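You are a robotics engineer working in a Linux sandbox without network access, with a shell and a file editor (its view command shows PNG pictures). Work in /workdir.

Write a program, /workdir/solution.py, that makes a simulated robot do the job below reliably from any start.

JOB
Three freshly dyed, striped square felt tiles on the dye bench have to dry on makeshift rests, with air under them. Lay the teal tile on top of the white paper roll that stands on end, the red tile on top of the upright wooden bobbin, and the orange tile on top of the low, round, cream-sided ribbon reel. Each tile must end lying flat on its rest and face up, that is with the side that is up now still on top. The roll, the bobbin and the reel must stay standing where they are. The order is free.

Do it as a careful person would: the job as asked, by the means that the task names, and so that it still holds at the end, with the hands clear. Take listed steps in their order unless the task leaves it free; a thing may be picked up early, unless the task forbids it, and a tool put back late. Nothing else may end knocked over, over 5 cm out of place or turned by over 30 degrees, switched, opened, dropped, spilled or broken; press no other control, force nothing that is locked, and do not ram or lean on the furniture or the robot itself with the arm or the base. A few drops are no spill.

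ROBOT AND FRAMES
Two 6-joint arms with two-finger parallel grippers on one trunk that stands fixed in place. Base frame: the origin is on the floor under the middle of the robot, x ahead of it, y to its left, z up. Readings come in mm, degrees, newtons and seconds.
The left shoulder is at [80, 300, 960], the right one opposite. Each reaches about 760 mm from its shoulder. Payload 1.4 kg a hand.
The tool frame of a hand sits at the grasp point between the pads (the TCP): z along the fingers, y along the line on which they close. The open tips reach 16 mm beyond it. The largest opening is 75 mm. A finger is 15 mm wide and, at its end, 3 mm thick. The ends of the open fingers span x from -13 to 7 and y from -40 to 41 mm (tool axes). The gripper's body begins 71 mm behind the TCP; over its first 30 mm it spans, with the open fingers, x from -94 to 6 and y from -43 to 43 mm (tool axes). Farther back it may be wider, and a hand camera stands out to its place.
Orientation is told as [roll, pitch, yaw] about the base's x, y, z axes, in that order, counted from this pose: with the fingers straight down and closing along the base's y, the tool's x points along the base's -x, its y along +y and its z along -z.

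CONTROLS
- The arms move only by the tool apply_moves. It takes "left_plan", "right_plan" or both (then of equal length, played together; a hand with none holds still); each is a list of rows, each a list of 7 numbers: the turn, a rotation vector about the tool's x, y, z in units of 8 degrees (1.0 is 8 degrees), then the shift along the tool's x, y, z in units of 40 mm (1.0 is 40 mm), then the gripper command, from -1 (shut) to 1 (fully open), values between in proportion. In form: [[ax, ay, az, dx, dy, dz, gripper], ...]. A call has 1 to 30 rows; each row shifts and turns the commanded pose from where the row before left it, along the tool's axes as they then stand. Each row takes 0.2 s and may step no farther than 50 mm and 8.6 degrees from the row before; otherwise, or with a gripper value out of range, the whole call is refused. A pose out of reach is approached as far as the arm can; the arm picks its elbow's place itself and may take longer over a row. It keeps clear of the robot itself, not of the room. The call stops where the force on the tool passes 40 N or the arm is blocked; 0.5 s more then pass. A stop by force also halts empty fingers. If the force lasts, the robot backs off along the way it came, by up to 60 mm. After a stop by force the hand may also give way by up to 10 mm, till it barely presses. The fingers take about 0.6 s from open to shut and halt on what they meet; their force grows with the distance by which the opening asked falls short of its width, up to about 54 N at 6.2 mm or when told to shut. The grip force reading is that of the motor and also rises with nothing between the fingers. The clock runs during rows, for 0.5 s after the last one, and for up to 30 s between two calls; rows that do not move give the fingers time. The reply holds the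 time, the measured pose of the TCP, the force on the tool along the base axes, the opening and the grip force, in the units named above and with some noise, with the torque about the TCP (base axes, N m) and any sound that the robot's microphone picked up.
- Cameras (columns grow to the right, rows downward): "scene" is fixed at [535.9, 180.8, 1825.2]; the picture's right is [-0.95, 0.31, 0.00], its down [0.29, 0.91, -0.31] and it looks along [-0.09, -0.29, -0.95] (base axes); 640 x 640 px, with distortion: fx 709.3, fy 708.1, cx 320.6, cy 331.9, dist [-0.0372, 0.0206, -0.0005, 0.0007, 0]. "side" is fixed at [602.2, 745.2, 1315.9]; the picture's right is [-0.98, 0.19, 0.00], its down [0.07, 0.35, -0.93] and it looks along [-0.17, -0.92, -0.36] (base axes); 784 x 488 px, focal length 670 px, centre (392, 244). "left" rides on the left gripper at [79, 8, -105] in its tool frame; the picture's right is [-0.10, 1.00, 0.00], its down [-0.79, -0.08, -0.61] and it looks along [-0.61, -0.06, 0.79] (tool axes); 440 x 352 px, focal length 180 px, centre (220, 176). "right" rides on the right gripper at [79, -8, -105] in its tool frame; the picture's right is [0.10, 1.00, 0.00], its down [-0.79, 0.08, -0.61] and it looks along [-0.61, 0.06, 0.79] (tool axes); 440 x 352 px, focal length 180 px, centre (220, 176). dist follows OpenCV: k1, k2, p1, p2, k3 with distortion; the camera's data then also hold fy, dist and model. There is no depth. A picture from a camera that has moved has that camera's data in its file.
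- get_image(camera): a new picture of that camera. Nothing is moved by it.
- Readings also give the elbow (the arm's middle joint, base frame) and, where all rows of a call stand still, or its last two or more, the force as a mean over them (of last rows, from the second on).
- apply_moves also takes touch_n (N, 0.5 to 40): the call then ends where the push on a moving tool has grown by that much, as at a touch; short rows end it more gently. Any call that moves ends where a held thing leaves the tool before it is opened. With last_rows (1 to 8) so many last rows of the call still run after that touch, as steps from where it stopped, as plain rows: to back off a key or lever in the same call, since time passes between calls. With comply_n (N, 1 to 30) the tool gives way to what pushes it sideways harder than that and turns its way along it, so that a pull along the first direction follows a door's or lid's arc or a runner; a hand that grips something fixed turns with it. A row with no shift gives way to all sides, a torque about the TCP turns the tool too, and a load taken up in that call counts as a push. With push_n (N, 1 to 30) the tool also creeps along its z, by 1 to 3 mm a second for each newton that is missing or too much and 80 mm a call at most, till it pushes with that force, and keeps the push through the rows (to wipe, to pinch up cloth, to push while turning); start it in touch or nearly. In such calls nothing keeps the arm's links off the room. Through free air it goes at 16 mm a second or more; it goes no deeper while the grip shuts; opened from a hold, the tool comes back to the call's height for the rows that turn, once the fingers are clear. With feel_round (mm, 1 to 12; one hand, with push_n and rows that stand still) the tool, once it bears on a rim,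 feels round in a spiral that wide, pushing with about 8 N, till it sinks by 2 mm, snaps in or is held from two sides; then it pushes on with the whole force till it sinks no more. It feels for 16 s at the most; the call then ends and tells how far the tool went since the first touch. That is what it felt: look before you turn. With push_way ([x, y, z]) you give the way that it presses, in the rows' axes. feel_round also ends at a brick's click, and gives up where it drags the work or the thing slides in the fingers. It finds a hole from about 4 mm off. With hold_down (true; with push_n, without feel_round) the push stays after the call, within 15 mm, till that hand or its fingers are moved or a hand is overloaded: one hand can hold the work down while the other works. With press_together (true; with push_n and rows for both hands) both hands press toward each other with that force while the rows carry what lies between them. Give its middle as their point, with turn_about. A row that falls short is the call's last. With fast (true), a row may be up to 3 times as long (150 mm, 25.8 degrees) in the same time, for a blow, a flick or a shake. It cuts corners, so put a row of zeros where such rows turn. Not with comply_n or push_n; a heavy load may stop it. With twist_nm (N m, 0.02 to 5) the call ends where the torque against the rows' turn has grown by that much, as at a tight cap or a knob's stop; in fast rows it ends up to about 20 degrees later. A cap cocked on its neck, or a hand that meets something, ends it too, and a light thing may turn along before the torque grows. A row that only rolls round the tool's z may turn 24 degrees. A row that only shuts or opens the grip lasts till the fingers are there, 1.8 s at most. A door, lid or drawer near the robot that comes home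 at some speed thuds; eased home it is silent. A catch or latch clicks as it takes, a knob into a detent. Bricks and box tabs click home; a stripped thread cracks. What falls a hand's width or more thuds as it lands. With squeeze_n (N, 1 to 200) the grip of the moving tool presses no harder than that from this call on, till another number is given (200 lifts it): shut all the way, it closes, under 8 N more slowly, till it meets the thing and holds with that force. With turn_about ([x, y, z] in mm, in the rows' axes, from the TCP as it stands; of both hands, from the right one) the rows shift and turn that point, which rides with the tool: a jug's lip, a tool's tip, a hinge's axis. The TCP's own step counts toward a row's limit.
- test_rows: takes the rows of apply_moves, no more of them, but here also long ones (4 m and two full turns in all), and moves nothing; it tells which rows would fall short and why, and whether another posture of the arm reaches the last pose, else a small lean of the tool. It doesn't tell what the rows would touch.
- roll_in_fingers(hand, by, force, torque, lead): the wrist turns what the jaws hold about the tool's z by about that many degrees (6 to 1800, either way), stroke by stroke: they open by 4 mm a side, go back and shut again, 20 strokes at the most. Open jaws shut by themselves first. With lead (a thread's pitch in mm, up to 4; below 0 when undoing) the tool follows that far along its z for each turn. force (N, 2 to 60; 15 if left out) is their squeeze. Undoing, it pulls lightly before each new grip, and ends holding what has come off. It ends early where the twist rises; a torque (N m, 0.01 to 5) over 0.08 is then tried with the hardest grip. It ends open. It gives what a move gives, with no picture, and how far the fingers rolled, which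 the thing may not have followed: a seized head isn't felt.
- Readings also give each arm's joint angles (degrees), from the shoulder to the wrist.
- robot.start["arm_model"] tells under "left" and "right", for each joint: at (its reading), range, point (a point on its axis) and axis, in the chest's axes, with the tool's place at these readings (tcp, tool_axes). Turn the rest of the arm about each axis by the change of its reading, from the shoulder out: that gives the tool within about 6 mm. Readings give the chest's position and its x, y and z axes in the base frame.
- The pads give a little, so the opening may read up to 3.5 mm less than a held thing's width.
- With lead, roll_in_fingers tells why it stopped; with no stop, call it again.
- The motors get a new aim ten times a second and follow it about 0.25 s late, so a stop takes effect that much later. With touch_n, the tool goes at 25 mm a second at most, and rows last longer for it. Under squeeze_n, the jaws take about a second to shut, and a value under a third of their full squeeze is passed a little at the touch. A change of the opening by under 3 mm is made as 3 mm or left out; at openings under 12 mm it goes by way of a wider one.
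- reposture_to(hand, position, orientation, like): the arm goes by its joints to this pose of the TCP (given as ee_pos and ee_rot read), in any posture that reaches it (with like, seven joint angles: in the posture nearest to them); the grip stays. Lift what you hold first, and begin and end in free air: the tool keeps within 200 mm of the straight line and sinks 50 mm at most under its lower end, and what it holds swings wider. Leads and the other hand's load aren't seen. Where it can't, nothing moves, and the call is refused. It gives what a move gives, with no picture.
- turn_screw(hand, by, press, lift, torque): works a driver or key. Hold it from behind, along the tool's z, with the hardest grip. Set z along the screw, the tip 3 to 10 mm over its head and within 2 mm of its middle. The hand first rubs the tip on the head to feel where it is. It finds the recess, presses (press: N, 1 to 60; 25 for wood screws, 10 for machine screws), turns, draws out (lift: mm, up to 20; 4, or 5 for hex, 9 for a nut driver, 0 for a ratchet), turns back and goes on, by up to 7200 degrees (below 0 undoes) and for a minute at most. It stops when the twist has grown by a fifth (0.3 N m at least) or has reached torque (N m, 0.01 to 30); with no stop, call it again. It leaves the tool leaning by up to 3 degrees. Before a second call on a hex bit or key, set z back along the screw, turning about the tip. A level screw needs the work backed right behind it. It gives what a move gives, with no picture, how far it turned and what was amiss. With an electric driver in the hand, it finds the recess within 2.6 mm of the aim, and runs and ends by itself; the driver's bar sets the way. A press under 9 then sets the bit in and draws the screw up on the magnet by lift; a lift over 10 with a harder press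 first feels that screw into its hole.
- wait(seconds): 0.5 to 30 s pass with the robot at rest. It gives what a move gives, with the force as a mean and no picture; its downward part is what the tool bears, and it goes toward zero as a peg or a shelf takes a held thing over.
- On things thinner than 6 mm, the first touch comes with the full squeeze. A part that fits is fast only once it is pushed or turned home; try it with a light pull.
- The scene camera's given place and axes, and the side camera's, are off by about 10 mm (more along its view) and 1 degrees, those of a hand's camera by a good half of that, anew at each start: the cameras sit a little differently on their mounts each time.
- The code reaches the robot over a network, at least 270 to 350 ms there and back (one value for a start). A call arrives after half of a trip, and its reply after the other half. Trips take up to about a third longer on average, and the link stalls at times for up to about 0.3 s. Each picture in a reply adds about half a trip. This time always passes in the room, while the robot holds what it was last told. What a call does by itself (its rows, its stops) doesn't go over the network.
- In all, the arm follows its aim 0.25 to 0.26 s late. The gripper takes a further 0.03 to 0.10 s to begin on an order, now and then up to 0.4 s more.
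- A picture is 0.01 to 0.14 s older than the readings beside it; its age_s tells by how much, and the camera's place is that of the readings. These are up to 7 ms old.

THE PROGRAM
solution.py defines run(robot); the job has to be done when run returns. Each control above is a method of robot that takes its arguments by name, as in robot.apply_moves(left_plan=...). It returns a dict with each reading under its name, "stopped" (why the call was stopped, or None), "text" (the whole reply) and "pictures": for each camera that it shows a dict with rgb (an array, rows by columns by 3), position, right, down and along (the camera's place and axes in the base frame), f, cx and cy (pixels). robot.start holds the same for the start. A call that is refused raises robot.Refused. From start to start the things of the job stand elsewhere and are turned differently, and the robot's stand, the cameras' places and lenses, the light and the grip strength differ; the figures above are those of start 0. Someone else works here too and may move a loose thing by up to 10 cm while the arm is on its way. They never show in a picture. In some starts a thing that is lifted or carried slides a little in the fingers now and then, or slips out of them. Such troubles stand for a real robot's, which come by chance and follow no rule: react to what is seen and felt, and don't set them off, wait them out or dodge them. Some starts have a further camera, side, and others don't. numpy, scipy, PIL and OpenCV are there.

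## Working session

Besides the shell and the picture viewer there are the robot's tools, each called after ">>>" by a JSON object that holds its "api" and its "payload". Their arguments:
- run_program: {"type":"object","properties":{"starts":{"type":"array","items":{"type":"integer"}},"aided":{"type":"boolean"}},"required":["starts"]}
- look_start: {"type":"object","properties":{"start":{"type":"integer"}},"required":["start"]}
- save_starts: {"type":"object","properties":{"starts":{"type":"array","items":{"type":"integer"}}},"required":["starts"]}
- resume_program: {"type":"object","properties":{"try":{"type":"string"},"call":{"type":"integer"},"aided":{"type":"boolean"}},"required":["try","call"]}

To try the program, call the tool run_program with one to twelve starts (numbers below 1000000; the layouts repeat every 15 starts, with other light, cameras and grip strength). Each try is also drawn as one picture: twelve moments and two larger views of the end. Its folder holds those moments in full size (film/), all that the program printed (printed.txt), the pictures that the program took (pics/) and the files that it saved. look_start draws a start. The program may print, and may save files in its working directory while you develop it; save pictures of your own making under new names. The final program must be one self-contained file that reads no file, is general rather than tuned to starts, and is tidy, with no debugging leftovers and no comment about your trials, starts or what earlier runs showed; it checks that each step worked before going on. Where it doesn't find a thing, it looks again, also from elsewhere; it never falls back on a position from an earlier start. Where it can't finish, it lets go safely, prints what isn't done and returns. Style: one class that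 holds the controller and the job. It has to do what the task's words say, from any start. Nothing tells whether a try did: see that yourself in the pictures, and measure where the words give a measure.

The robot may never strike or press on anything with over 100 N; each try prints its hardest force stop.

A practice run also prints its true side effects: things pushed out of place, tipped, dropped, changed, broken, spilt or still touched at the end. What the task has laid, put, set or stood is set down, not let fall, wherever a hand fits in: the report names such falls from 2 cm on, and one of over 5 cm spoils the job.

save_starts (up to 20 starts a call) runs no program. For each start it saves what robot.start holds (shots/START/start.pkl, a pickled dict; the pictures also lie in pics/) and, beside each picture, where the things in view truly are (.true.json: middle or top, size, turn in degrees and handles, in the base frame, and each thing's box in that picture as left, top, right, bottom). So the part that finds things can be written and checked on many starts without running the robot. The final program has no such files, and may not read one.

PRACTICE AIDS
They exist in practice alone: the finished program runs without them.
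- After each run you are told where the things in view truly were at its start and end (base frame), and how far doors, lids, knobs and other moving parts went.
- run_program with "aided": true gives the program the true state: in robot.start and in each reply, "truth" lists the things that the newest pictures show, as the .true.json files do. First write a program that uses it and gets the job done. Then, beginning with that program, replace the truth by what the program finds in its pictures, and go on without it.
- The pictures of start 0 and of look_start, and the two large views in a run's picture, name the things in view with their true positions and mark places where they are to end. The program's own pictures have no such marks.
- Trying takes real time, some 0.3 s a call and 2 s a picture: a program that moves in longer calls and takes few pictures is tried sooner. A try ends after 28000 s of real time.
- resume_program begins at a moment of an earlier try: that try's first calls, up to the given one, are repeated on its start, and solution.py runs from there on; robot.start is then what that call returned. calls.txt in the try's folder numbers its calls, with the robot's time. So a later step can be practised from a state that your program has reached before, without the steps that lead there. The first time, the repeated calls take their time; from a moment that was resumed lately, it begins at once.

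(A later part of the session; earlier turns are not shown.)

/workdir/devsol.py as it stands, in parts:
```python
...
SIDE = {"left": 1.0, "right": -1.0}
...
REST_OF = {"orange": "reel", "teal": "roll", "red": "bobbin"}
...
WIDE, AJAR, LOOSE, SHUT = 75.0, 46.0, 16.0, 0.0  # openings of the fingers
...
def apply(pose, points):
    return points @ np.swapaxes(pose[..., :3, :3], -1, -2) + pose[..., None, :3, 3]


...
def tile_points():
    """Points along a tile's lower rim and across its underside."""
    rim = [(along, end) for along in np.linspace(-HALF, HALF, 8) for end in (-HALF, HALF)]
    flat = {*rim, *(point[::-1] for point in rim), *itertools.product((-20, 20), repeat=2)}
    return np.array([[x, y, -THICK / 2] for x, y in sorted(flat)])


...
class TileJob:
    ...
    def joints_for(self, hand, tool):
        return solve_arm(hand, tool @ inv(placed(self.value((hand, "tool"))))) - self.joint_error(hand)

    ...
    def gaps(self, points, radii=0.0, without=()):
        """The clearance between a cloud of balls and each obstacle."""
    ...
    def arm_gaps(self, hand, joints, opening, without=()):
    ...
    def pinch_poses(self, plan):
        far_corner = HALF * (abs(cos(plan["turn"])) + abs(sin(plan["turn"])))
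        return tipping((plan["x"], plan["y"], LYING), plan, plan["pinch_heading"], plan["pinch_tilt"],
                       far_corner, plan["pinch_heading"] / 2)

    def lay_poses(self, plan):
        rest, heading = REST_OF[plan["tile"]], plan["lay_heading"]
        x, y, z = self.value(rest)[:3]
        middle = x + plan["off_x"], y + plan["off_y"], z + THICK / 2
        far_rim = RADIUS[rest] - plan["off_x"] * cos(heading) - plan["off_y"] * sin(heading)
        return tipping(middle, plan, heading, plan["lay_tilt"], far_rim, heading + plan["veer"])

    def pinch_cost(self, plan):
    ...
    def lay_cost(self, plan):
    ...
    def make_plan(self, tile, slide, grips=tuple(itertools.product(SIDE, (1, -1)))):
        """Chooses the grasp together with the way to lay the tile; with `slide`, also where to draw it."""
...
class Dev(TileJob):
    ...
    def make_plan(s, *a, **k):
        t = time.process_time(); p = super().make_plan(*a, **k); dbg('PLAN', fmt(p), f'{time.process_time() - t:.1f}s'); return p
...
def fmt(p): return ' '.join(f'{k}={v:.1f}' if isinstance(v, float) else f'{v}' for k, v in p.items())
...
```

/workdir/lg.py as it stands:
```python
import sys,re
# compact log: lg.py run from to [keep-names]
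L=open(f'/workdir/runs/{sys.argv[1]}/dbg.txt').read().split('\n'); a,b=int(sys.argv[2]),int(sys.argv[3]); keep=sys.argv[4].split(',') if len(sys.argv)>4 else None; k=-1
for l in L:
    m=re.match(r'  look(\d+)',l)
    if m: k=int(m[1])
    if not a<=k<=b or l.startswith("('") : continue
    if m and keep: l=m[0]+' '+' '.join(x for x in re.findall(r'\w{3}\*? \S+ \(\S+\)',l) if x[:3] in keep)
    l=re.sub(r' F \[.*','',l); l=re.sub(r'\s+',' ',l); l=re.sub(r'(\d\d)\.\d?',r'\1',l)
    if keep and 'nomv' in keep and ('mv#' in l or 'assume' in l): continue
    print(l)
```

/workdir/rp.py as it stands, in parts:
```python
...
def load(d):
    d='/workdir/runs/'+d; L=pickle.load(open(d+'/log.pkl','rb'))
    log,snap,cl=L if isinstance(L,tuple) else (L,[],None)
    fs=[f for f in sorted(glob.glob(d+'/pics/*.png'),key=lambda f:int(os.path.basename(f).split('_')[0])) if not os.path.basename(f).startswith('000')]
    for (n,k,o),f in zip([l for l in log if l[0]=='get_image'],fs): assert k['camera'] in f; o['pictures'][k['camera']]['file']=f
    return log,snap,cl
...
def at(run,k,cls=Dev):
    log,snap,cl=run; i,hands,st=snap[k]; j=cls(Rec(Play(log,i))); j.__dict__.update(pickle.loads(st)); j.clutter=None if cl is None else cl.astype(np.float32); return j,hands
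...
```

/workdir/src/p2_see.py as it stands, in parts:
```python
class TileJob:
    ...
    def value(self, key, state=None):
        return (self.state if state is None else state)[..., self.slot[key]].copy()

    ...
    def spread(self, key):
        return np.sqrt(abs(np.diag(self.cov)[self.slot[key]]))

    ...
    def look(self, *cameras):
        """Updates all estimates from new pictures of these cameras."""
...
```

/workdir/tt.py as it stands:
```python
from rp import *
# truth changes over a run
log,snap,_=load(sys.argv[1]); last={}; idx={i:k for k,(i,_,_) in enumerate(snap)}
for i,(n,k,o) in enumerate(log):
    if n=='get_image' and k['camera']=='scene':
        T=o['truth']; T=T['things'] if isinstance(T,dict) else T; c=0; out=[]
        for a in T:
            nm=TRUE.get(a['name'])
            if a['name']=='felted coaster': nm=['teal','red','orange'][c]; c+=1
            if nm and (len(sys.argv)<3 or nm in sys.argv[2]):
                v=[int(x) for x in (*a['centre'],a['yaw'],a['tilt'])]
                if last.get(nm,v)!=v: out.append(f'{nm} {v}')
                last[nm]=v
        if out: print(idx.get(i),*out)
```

View /workdir/runs/014_start8/film.png

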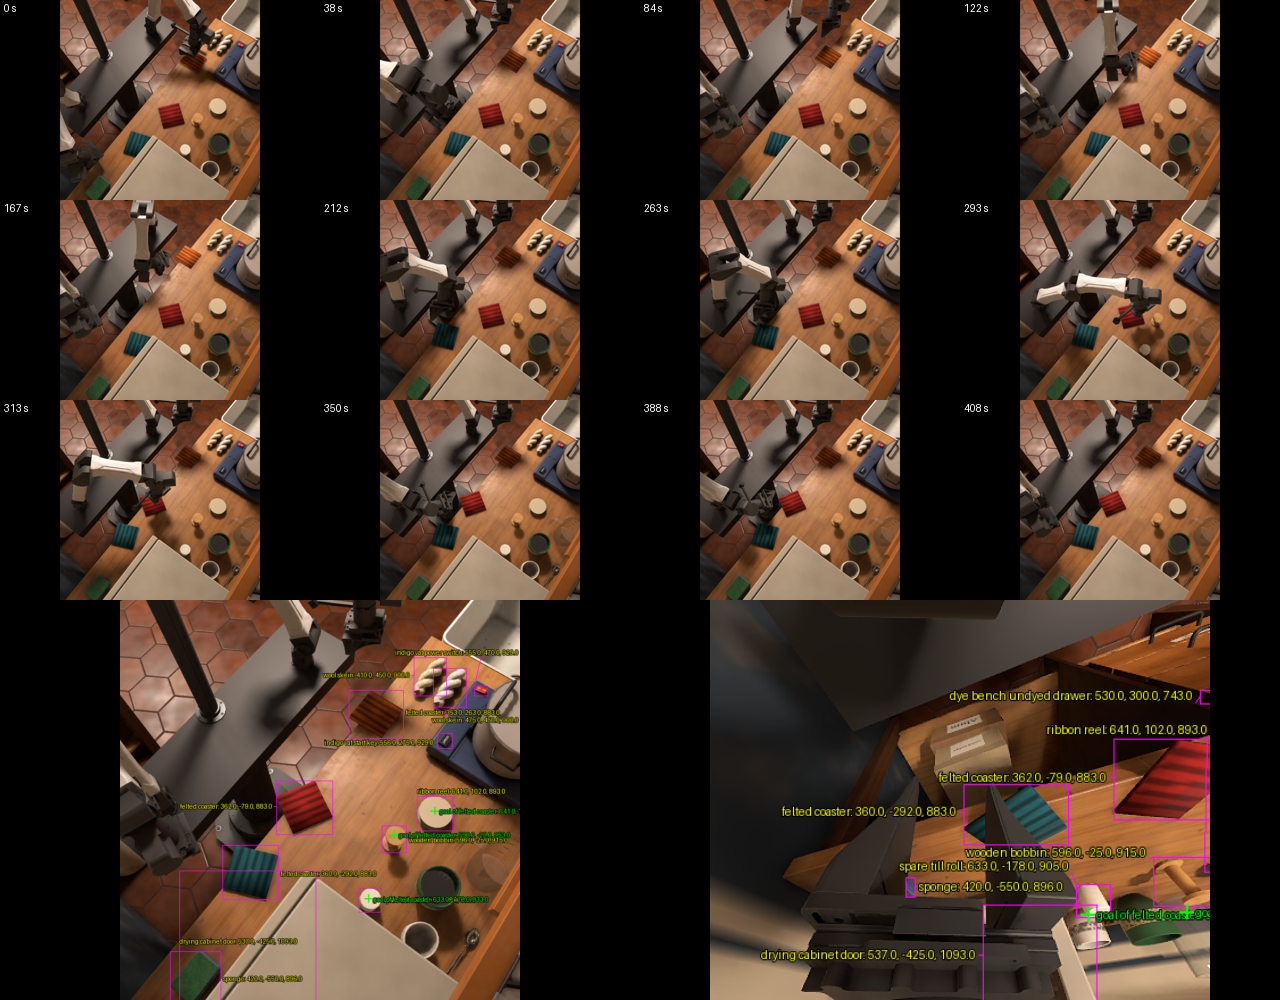

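```bash
cd /workdir && for s in 0 1 2 3 4 5 6 7 8 9; do echo $s $(grep PLAN runs/014_start$s/dbg.txt | sed -E 's/PLAN (...).* cost=([0-9]+).*/\1\2/' | head -12); done; cat > pl.py <<'EOF'
from rp import *
import devsol
def G(d,lim=9): return {k[:5]:round(float(v)) for k,v in d.items() if v<lim}
def explain(j,p):
    h,t=p['hand'],p['tile']; P=j.pinch_poses(p); L=j.lay_poses(p)
    print(fmt({k:(round(v) if isinstance(v,float) else v) for k,v in p.items()}),'| pinch',round(float(j.pinch_cost(p))),'lay',round(float(j.lay_cost(p))))
    for n,tool,w in (('Pa',P.around,LOOSE),('Pc',P.clear,AJAR),('La',L.around,p['release']),('Lc',L.clear,p['release'])):
        q=j.joints_for(h,tool); print('  ',n,q.astype(int),G(j.arm_gaps(h,q,w,[t])),end='')
    print(G(j.gaps(apply(L.tile,tile_points()),without=(t,REST_OF[t]))))
if __name__=='__main__':
    run=load(sys.argv[1]); j,h=at(run,int(sys.argv[2]),TileJob)
    for t in sys.argv[3:]:
        for g in itertools.product(SIDE,(1,-1)):
            p=j.make_plan(t,True,[g])
            if p['cost']<200: explain(j,p)
EOF
python3 pl.py 014_start8 7 orange teal red
```

```text
0 ora13 ora13 tea37 tea36 red7 red7
1 ora14 ora14 tea9 tea9 red5 red5
2 ora13 ora13 tea9 tea7 tea12 tea12 tea12 red26 red27
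3 ora13 ora13 tea14 tea12 tea16 tea17 tea17 red16 red22 red22 red24 red23
4 ora12 ora12 tea15 tea15 red5 red5
5 ora12 ora13 tea4 tea4 red7 red7
6 ora13 ora12 tea10 tea10 tea40 tea40 red4 red4
7 ora13 ora13 tea11 tea12 red6 red6 red33 red28 red91 red98 red85
8 ora18 ora18 ora18 ora18 ora18 ora18 ora18 ora18 tea11 tea11 tea11 tea11
9 ora12 ora12 tea9 tea9 red6 red8
orange left 1 352 260 -55 62 -13 55 32 -14 18 -2 0 30 -12 18 | pinch 10 lay 8
   Pa [ 48  26 116  59 146  20] {'bench': 4}   Pc [ 58  28 115  70 142  36] {}   La [ 27  34 120 -45 104 -89] {}   Lc [ 27  26 134 -51 105 -89] {}{}
orange left -1 354 259 55 62 14 -55 32 -4 18 -2 0 30 -22 18 | pinch 10 lay 8
   Pa [-35  11 136  34  33  -5] {'bench': 4}   Pc [-47  12 135  52  36 -27] {}   La [ 23  32 122 -45 109  92] {}   Lc [ 22  25 136 -51 109  92] {}{}
orange right 1 349 251 -60 61 -22 61 32 2 19 -2 -1 32 -23 19 | pinch 10 lay 9
   Pa [ 61  33 108 -22  91  86] {'bench': 4}   Pc [ 65  26 122 -28  94  89] {}   La [ 47  51  79 -18 131 104] {}   Lc [ 52  47  86 -19 136 107] {}{}
orange right -1 357 256 -85 52 -32 85 19 35 18 -2 -1 34 -20 43 | pinch 34 lay 9
   Pa [  62   39  116  -48   69 -100] {'bench': -1}   Pc [  65   32  130  -56   71 -100] {'trunk': -3}   La [ 45  49  88 -32 101 -90] {'bench': 8}   Lc [ 48  41 103 -40 104 -89] {'bench': 8}{}
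teal left 1 355 -290 104 39 32 -85 18 -22 11 -2 1 41 39 36 | pinch 33 lay 3
   Pa [  63   46  105  -42   71 -101] {'bench': -1}   Pc [  66   39  120  -51   74 -100] {'trunk': -2}   La [ 53  73  44 -14 123 -87] {}   Lc [ 58  67  55 -18 128 -86] {}{}
teal left -1 353 -291 81 48 34 -61 32 -1 14 0 0 40 4 12 | pinch 9 lay 3
   Pa [ 63  43  95 -16  92  86] {'bench': 5}   Pc [ 67  35 109 -22  96  89] {}   La [ 52  70  44  -4 140 101] {}   Lc [ 56  61  63 -11 144 104] {}{}
teal right 1 348 -293 -39 41 -29 59 32 -28 12 0 4 40 -3 16 | pinch 10 lay 6
   Pa [-34  13 131  40  35 -12] {'bench': 5}   Pc [-46  14 131  55  38 -32] {}   La [ 29  36 108 -36 145 104] {}   Lc [ 36  32 115 -35 151 109] {}{}
teal right -1 352 -291 84 43 42 -65 32 3 15 -1 0 42 -15 12 | pinch 9 lay 3
   Pa [ 40  20 123  54 148  22] {'bench': 5}   Pc [ 51  22 123  66 142  39] {}   La [ 19  29 123 -51 106 -89] {}   Lc [ 23  23 135 -56 111 -88] {}{}
red left 1 347 -99 46 45 20 -85 18 -29 7 -1 -1 46 19 36 | pinch 35 lay 2
   Pa [  44   25  148  -60   54 -108] {'bench': -3}   Pc [  45   20  161  -68   54 -108] {'trunk': 0}   La [ 41  37 114 -53 104 -92] {}   Lc [ 46  31 126 -59 108 -91] {}{}
red left -1 357 -74 21 27 50 -60 32 -23 3 0 -1 46 7 10 | pinch 9 lay 1
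   Pa [ 47  17 139 -33  80  79] {'bench': 5}   Pc [ 51   8 151 -37  83  81] {}   La [ 35  42 111 -60 103  86] {}   Lc [ 38  35 125 -67 106  86] {}{}
red right 1 354 -73 -104 31 -50 65 32 14 4 0 1 46 -13 10 | pinch 9 lay 1
   Pa [ 21   0 155 -25  55  58] {'bench': 5}   Pc [ 17 -13 165 -20  52  55] {}   La [ 35  37 115 -60 111  88] {}   Lc [ 40  30 127 -66 116  89] {}{}
red right -1 357 -157 15 28 44 -54 32 4 4 -1 -1 42 7 12 | pinch 11 lay 2
   Pa [ 56  33 103  68 146  30] {'bench': 5}   Pc [ 65  35 101  77 141  42] {}   La [ 39  40 111 -60 125 -90] {}   Lc [ 42  33 125 -67 129 -90] {}{}
```

```bash
cd /workdir && for s in 2 3 6 7; do echo == $s; grep -n "RECOVER\|\*" runs/014_start$s/dbg.txt | sed -E 's/.*(look[0-9]+).* (...)\*.*/\1\2/; s/.*RECOVER.*/R/' | tr '\n' ' '; echo; done; python3 tt.py 014_start3 teal,roll,bobbin | head -20; python3 tt.py 014_start6 teal,roll,bobbin; python3 tt.py 014_start7 red,bobbin
```

```text
== 2
look15ora look16ora look17ora look25tea look26tea look27tea look28tea look29tea look30tea look31tea R R R R look43red look44red look45red 
== 3
look15ora look16ora look17ora look25tea look26tea look27tea look28tea look29tea look30tea R R R R R look53red look54red look55red R R R 
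== 6
look13ora look14ora look15ora look24tea look25tea look26tea look27tea look28tea look29tea look30tea look31tea R look36tea look37tea look38tea look39tea look40tea look41tea look50red look51red look52red 
== 7
look13ora look14ora look15ora look24tea look25tea look26tea look27tea look28tea look36red look37red look38red look39red R R R R 
20 teal [422, -378, 883, 53, 0]
21 teal [411, -392, 883, 52, 0]
22 teal [410, -392, 883, 52, 0]
25 teal [424, -389, 935, 55, 26]
26 teal [684, -126, 974, 27, 14]
27 teal [683, -120, 950, 27, 13]
28 teal [721, -131, 983, 42, 12]
29 teal [674, -131, 978, 42, 12]
30 teal [676, -129, 951, 42, 12]
31 teal [705, -176, 911, 16, 31] bobbin [588, -154, 903, 57, 90]
17 teal [480, -355, 883, -103, 0]
19 teal [409, -321, 883, -101, 0]
20 teal [404, -316, 883, -101, 0]
21 teal [403, -315, 883, -101, 0]
24 teal [418, -306, 940, -98, 27]
25 teal [671, -217, 975, -155, 14]
26 teal [675, -225, 950, -156, 14]
27 teal [726, -235, 974, -136, 3] bobbin [609, -255, 915, 177, 0]
28 teal [667, -234, 971, -135, 3]
29 teal [666, -237, 967, -135, 4] bobbin [610, -255, 915, 177, 0]
30 teal [667, -237, 966, -135, 4] bobbin [612, -255, 915, 177, 0]
31 teal [666, -235, 966, -135, 4] bobbin [614, -255, 915, 177, 0]
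32 teal [402, -316, 883, -101, 0]
36 teal [403, -323, 920, -102, 20]
37 teal [685, -230, 978, -64, 13]
38 teal [686, -219, 948, -64, 13]
39 teal [641, -264, 974, -103, 10] bobbin [613, -255, 915, 177, 0]
40 teal [688, -217, 973, -64, 15]
41 teal [688, -218, 945, -64, 15]
42 teal [686, -218, 933, -63, 0]
31 red [416, -25, 883, 28, 0]
32 red [407, -25, 883, 28, 0]
33 red [405, -26, 883, 28, 0]
36 red [417, -24, 929, 27, 27]
37 red [619, -29, 990, -16, 2]
38 red [614, -17, 995, -15, 1]
39 red [614, -16, 968, -15, 1]
40 red [613, -15, 953, -15, 0]
42 red [624, -27, 953, -15, 0] bobbin [623, -27, 915, 171, 0]
43 red [662, 13, 935, 25, 89] bobbin [627, -32, 915, 170, 0]
44 red [662, 14, 935, 25, 90]
```

```bash
cd /workdir && python3 lg.py 014_start3 24 31 tea,rol,bob; python3 rp.py 014_start3 26 27 30 31 > /dev/null; cp v/a.png v/b.png; python3 lg.py 014_start6 25 27 tea,rol,bob; python3 lg.py 014_start7 39 40 red,bob; python3 lg.py 014_start2 26 32 tea,rol,bob,nomv;
```

```text
 look24 tea -8,1 (0.8) rol -9,3 (1.0) bob -8,2 (1.0)
 mv#94 r n9 to [ 346 -387 883 ] err [-0.3 0.7 2.1] w 46
 mv#95 r n13 to [ 360 -384 943] err [-1.6 -0.7 0.3] w 15
 assume teal [ 54 -12 0. 0. 0. -47]
 mv#97 r n3 to [ 360 -384 963] err [-1.8 0. 0.9] w 3.7
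 look25 tea* -8,2,2 (1.0) rol -9,3 (1.0) bob -9,2 (0.9)
 mv#101 r n41 to [618 -88 992] err [ 0.7 -2.7 -2.1] w 3.7
 look26 tea* -8,2 (0.8) rol -9,2 (0.9) bob -10,2 (0.4)
 mv#104 r n2 to [618 -90 988] err [-0.6 -1.9 -1.6] w 3.7
 mv#105 r n5 to [618 -90 964] err [ 0.2 2.3 -0.2] w 3.7
 assume roll [ 717 -115 930 0. 0. 0. ]
 assume roll [ 717 -115 930 0. 0. 0. ]
 look27 tea* -8,1,-1 (0.8) rol 39,-4 (0.3) bob -9,1 (0.4)
 mv#108 r n25 to [ 651 -118 992] err [0.5 0. 2.9] w 3.7
 assume roll [ 677 -115 930 0. 0. 0. ]
 assume roll [ 677 -115 930 0. 0. 0. ]
 look28 tea* -9,1,1 (0.8) rol -9,1 (0.9) bob -10,1 (0.3)
 mv#112 r n37 to [ 606 -115 991] err [-0.7 -1.4 -0.4] w 3.7
 look29 tea* -9,1 (0.8) rol -9,1 (0.8) bob -11,1 (0.2)
 mv#115 r n5 to [ 606 -115 963] err [-0.3 2. -1.4] w 3.7
 look30 tea* -9,1 (0.8) rol -9,1 (0.7) bob -11,1 (0.0)
 mv#118 r n5 to [ 606 -115 951] err [ 1.5 1.3 13] w 3.7
 assume teal [ 665 -126 933 0. 0. -48]
 mv#120 r n15 to [ 603 -115 933 ] err [ 6.2 0.5 58] w 45
 mv#121 r n21 to [ 603 -115 933 ] err [ 9.1 0.9 58] w 45
 mv#122 r n16 to [563 -78 933 ] err [-4.2 -0. -4.6] w 46
 mv#123 r n9 to [563 -78 973 ] err [ 2.8 -0.7 -6.3] w 46
 assume teal [ 685 -156 933 0. 0. -90]
 look31 tea -19,16,22 (0.4) rol -9,2 (0.9) bob -10,-5 (0.3)
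RECOVER Setback('it does not lie flat on its rest')
 look25 tea* 1,2,-1 (0.9) rol 1,1 (0.8) bob 1,1 (0.7)
 mv#100 r n3 to [ 618 -191 990] err [-0.4 0. -1.5] w 3.4
 mv#101 r n5 to [ 618 -191 966] err [-1.2 0.8 -0.1] w 3.4
 assume roll [ 732 -217 930 0. 0. 0. ]
 assume roll [ 732 -217 930 0. 0. 0. ]
 look26 tea* 1,1 (0.9) rol 65,4 (0.3) bob 1,1 (0.9)
 mv#104 r n28 to [ 659 -222 977] err [-0.6 -0.2 0.3] w 3.4
 assume roll [ 672 -217 930 0. 0. 0. ]
 assume roll [ 672 -217 930 0. 0. 0. ]
 look27 tea* 1,1,2 (0.8) rol 5,-1 (0.8) bob -16,-4 (0.0)
 mv#108 r n39 to [ 599 -227 977] err [ 0.3 0.3 -2. ] w 3.4
 assume roll [ 650 -210 930 0. 0. 0.]
 assume roll [ 650 -210 930 0. 0. 0.]
 look39 red* 1,6,-1 (0.8) bob 1,6 (0.0)
 mv#163 r n6 to [576 52 955] err [0.6 0.2 4.3] w 3.4
 assume red [613 -8.7 953 0. 0. -14]
 mv#165 r n4 to [576 52 953 ] err [0.9 0.2 2.3] w 46
 mv#166 r n11 to [528 80 953 ] err [ 0.3 0.5 -5.4] w 46
 mv#167 r n9 to [528 80 993 ] err [ 1.1 -0.3 -0.8] w 46
 assume bobbin [512 -22 950 0. 0. 0. ]
 look40 red 1,6 (1.0) bob -102,-5 (0.7)
RECOVER Setback('it does not lie flat on its rest')
 look26 tea* -5,3,4 (0.9) rol 89,-39 (0.3) bob -4,3 (0.9)
 look27 tea* -3,3,-1 (0.8) rol 89,-39 (0.0) bob -4,3 (0.4)
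 look28 tea* -3,4,-2 (0.8) rol 89,-39 (0.0) bob -4,3 (0.3)
 look29 tea* -3,4 (0.8) rol -5,-2 (0.5) bob -4,3 (0.3)
 look30 tea* -4,3 (0.8) rol -4,2 (0.2) bob -3,2 (0.7)
 look31 tea* -3,3,-1 (0.8) rol -4,2 (0.0) bob -3,3 (0.9)
 look32 tea -4,2,5 (0.9) rol -3,2 (0.0) bob -3,3 (0.9)
RECOVER Setback('it does not lie flat on its rest')
```

View /workdir/v/b.png

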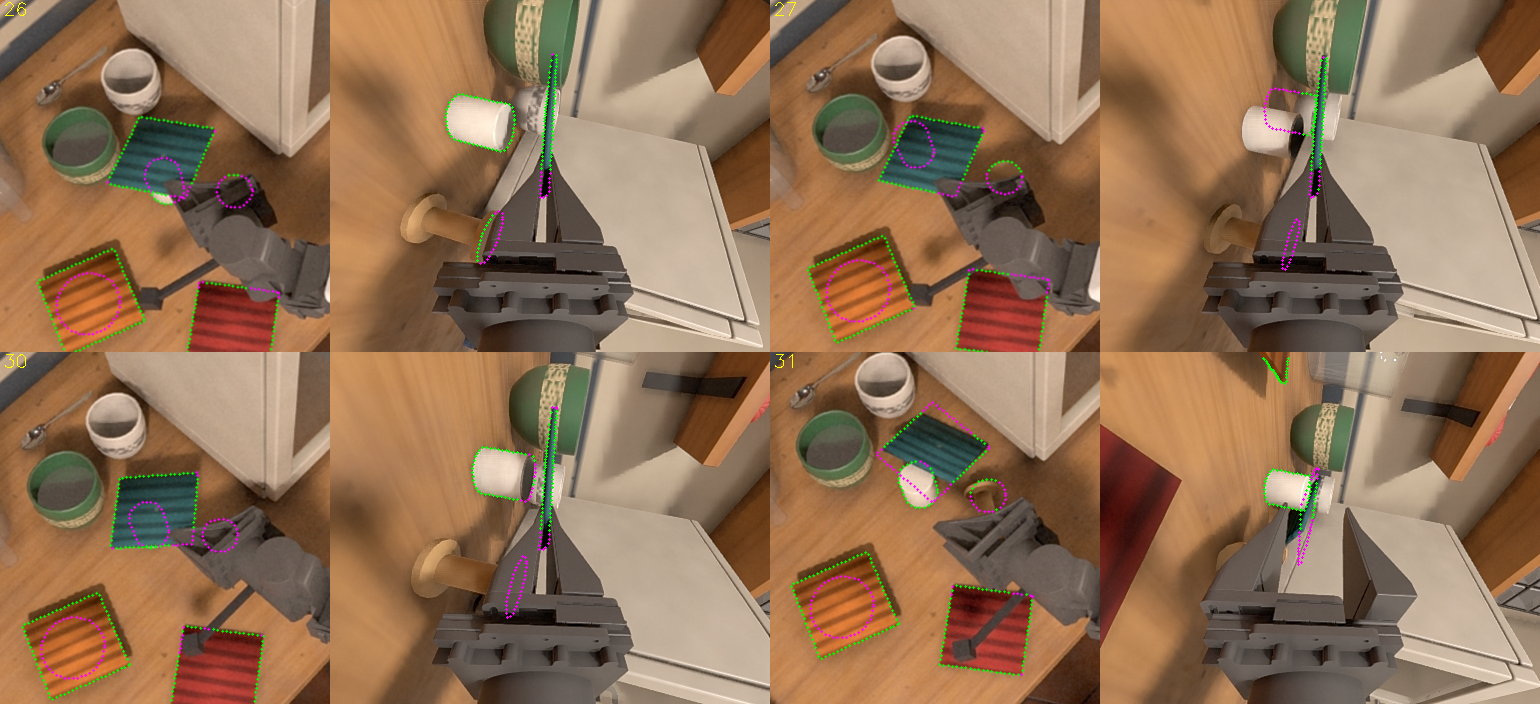

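```bash
cd /workdir && for s in 0 1 2 3 4 5 6 7 8 9; do echo $s $(grep -E "look(6|12|20|30) " runs/014_start$s/dbg.txt | sed -E 's/.*red\*? (\S+).*/\1/'); done; grep -c "assume \(roll\|bobbin\|reel\)" runs/014_start*/dbg.txt | tr '\n' ' '; python3 - <<'EOF'
from rp import *
run=load('014_start2'); j,h=at(run,32); j.look(*h); print(j.value('teal'),j.spread('teal'))
EOF
python3 rp.py 014_start2 32 >/dev/null; cp v/a.png v/b.png;  python3 rp.py 014_start7 40 >/dev/null; python3 -c "
import cv2,numpy as np
a,b=cv2.imread('v/a.png'),cv2.imread('v/b.png'); cv2.imwrite('v/a.png',np.hstack([a[:,:770],b[:,:770]]))"
```

```text
0 1,1 -0,1 0,2 1,2
1 2,0 2,-1 1,-1 1,0
2 -7,5 -5,4 -5,3 -4,3
3 -8,0 -7,1 -8,3 -9,1
4 1,-0 2,0 3,1 4,1
5 0,1 1,1 2,-0 2,1
6 -5,-2 -3,-1 -1,0 1,1
7 0,0 -1,1 2,3 -0,4
8 -3,-0 -0,-2 0,-2 -2,-2
9 9,1 12,1 12,2 12,2
runs/014_start0/dbg.txt:3 runs/014_start1/dbg.txt:5 runs/014_start2/dbg.txt:7 runs/014_start3/dbg.txt:7 runs/014_start4/dbg.txt:3 runs/014_start5/dbg.txt:3 runs/014_start6/dbg.txt:16 runs/014_start7/dbg.txt:8 runs/014_start8/dbg.txt:3 runs/014_start9/dbg.txt:3   look0 sl ora -3,3 (1.0) tea -4,2,5 (0.9) red -4,3 (0.4) ree -4,3 (0.0) rol -3,2 (0.0) bob -3,3 (0.9) edge 376.7 (0.8) 1.0s
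[ 632.  -130.9  937.5    3.5  -11.    56.8] [1.1 1.3 1.8 1.8 0.5 0.6]
```

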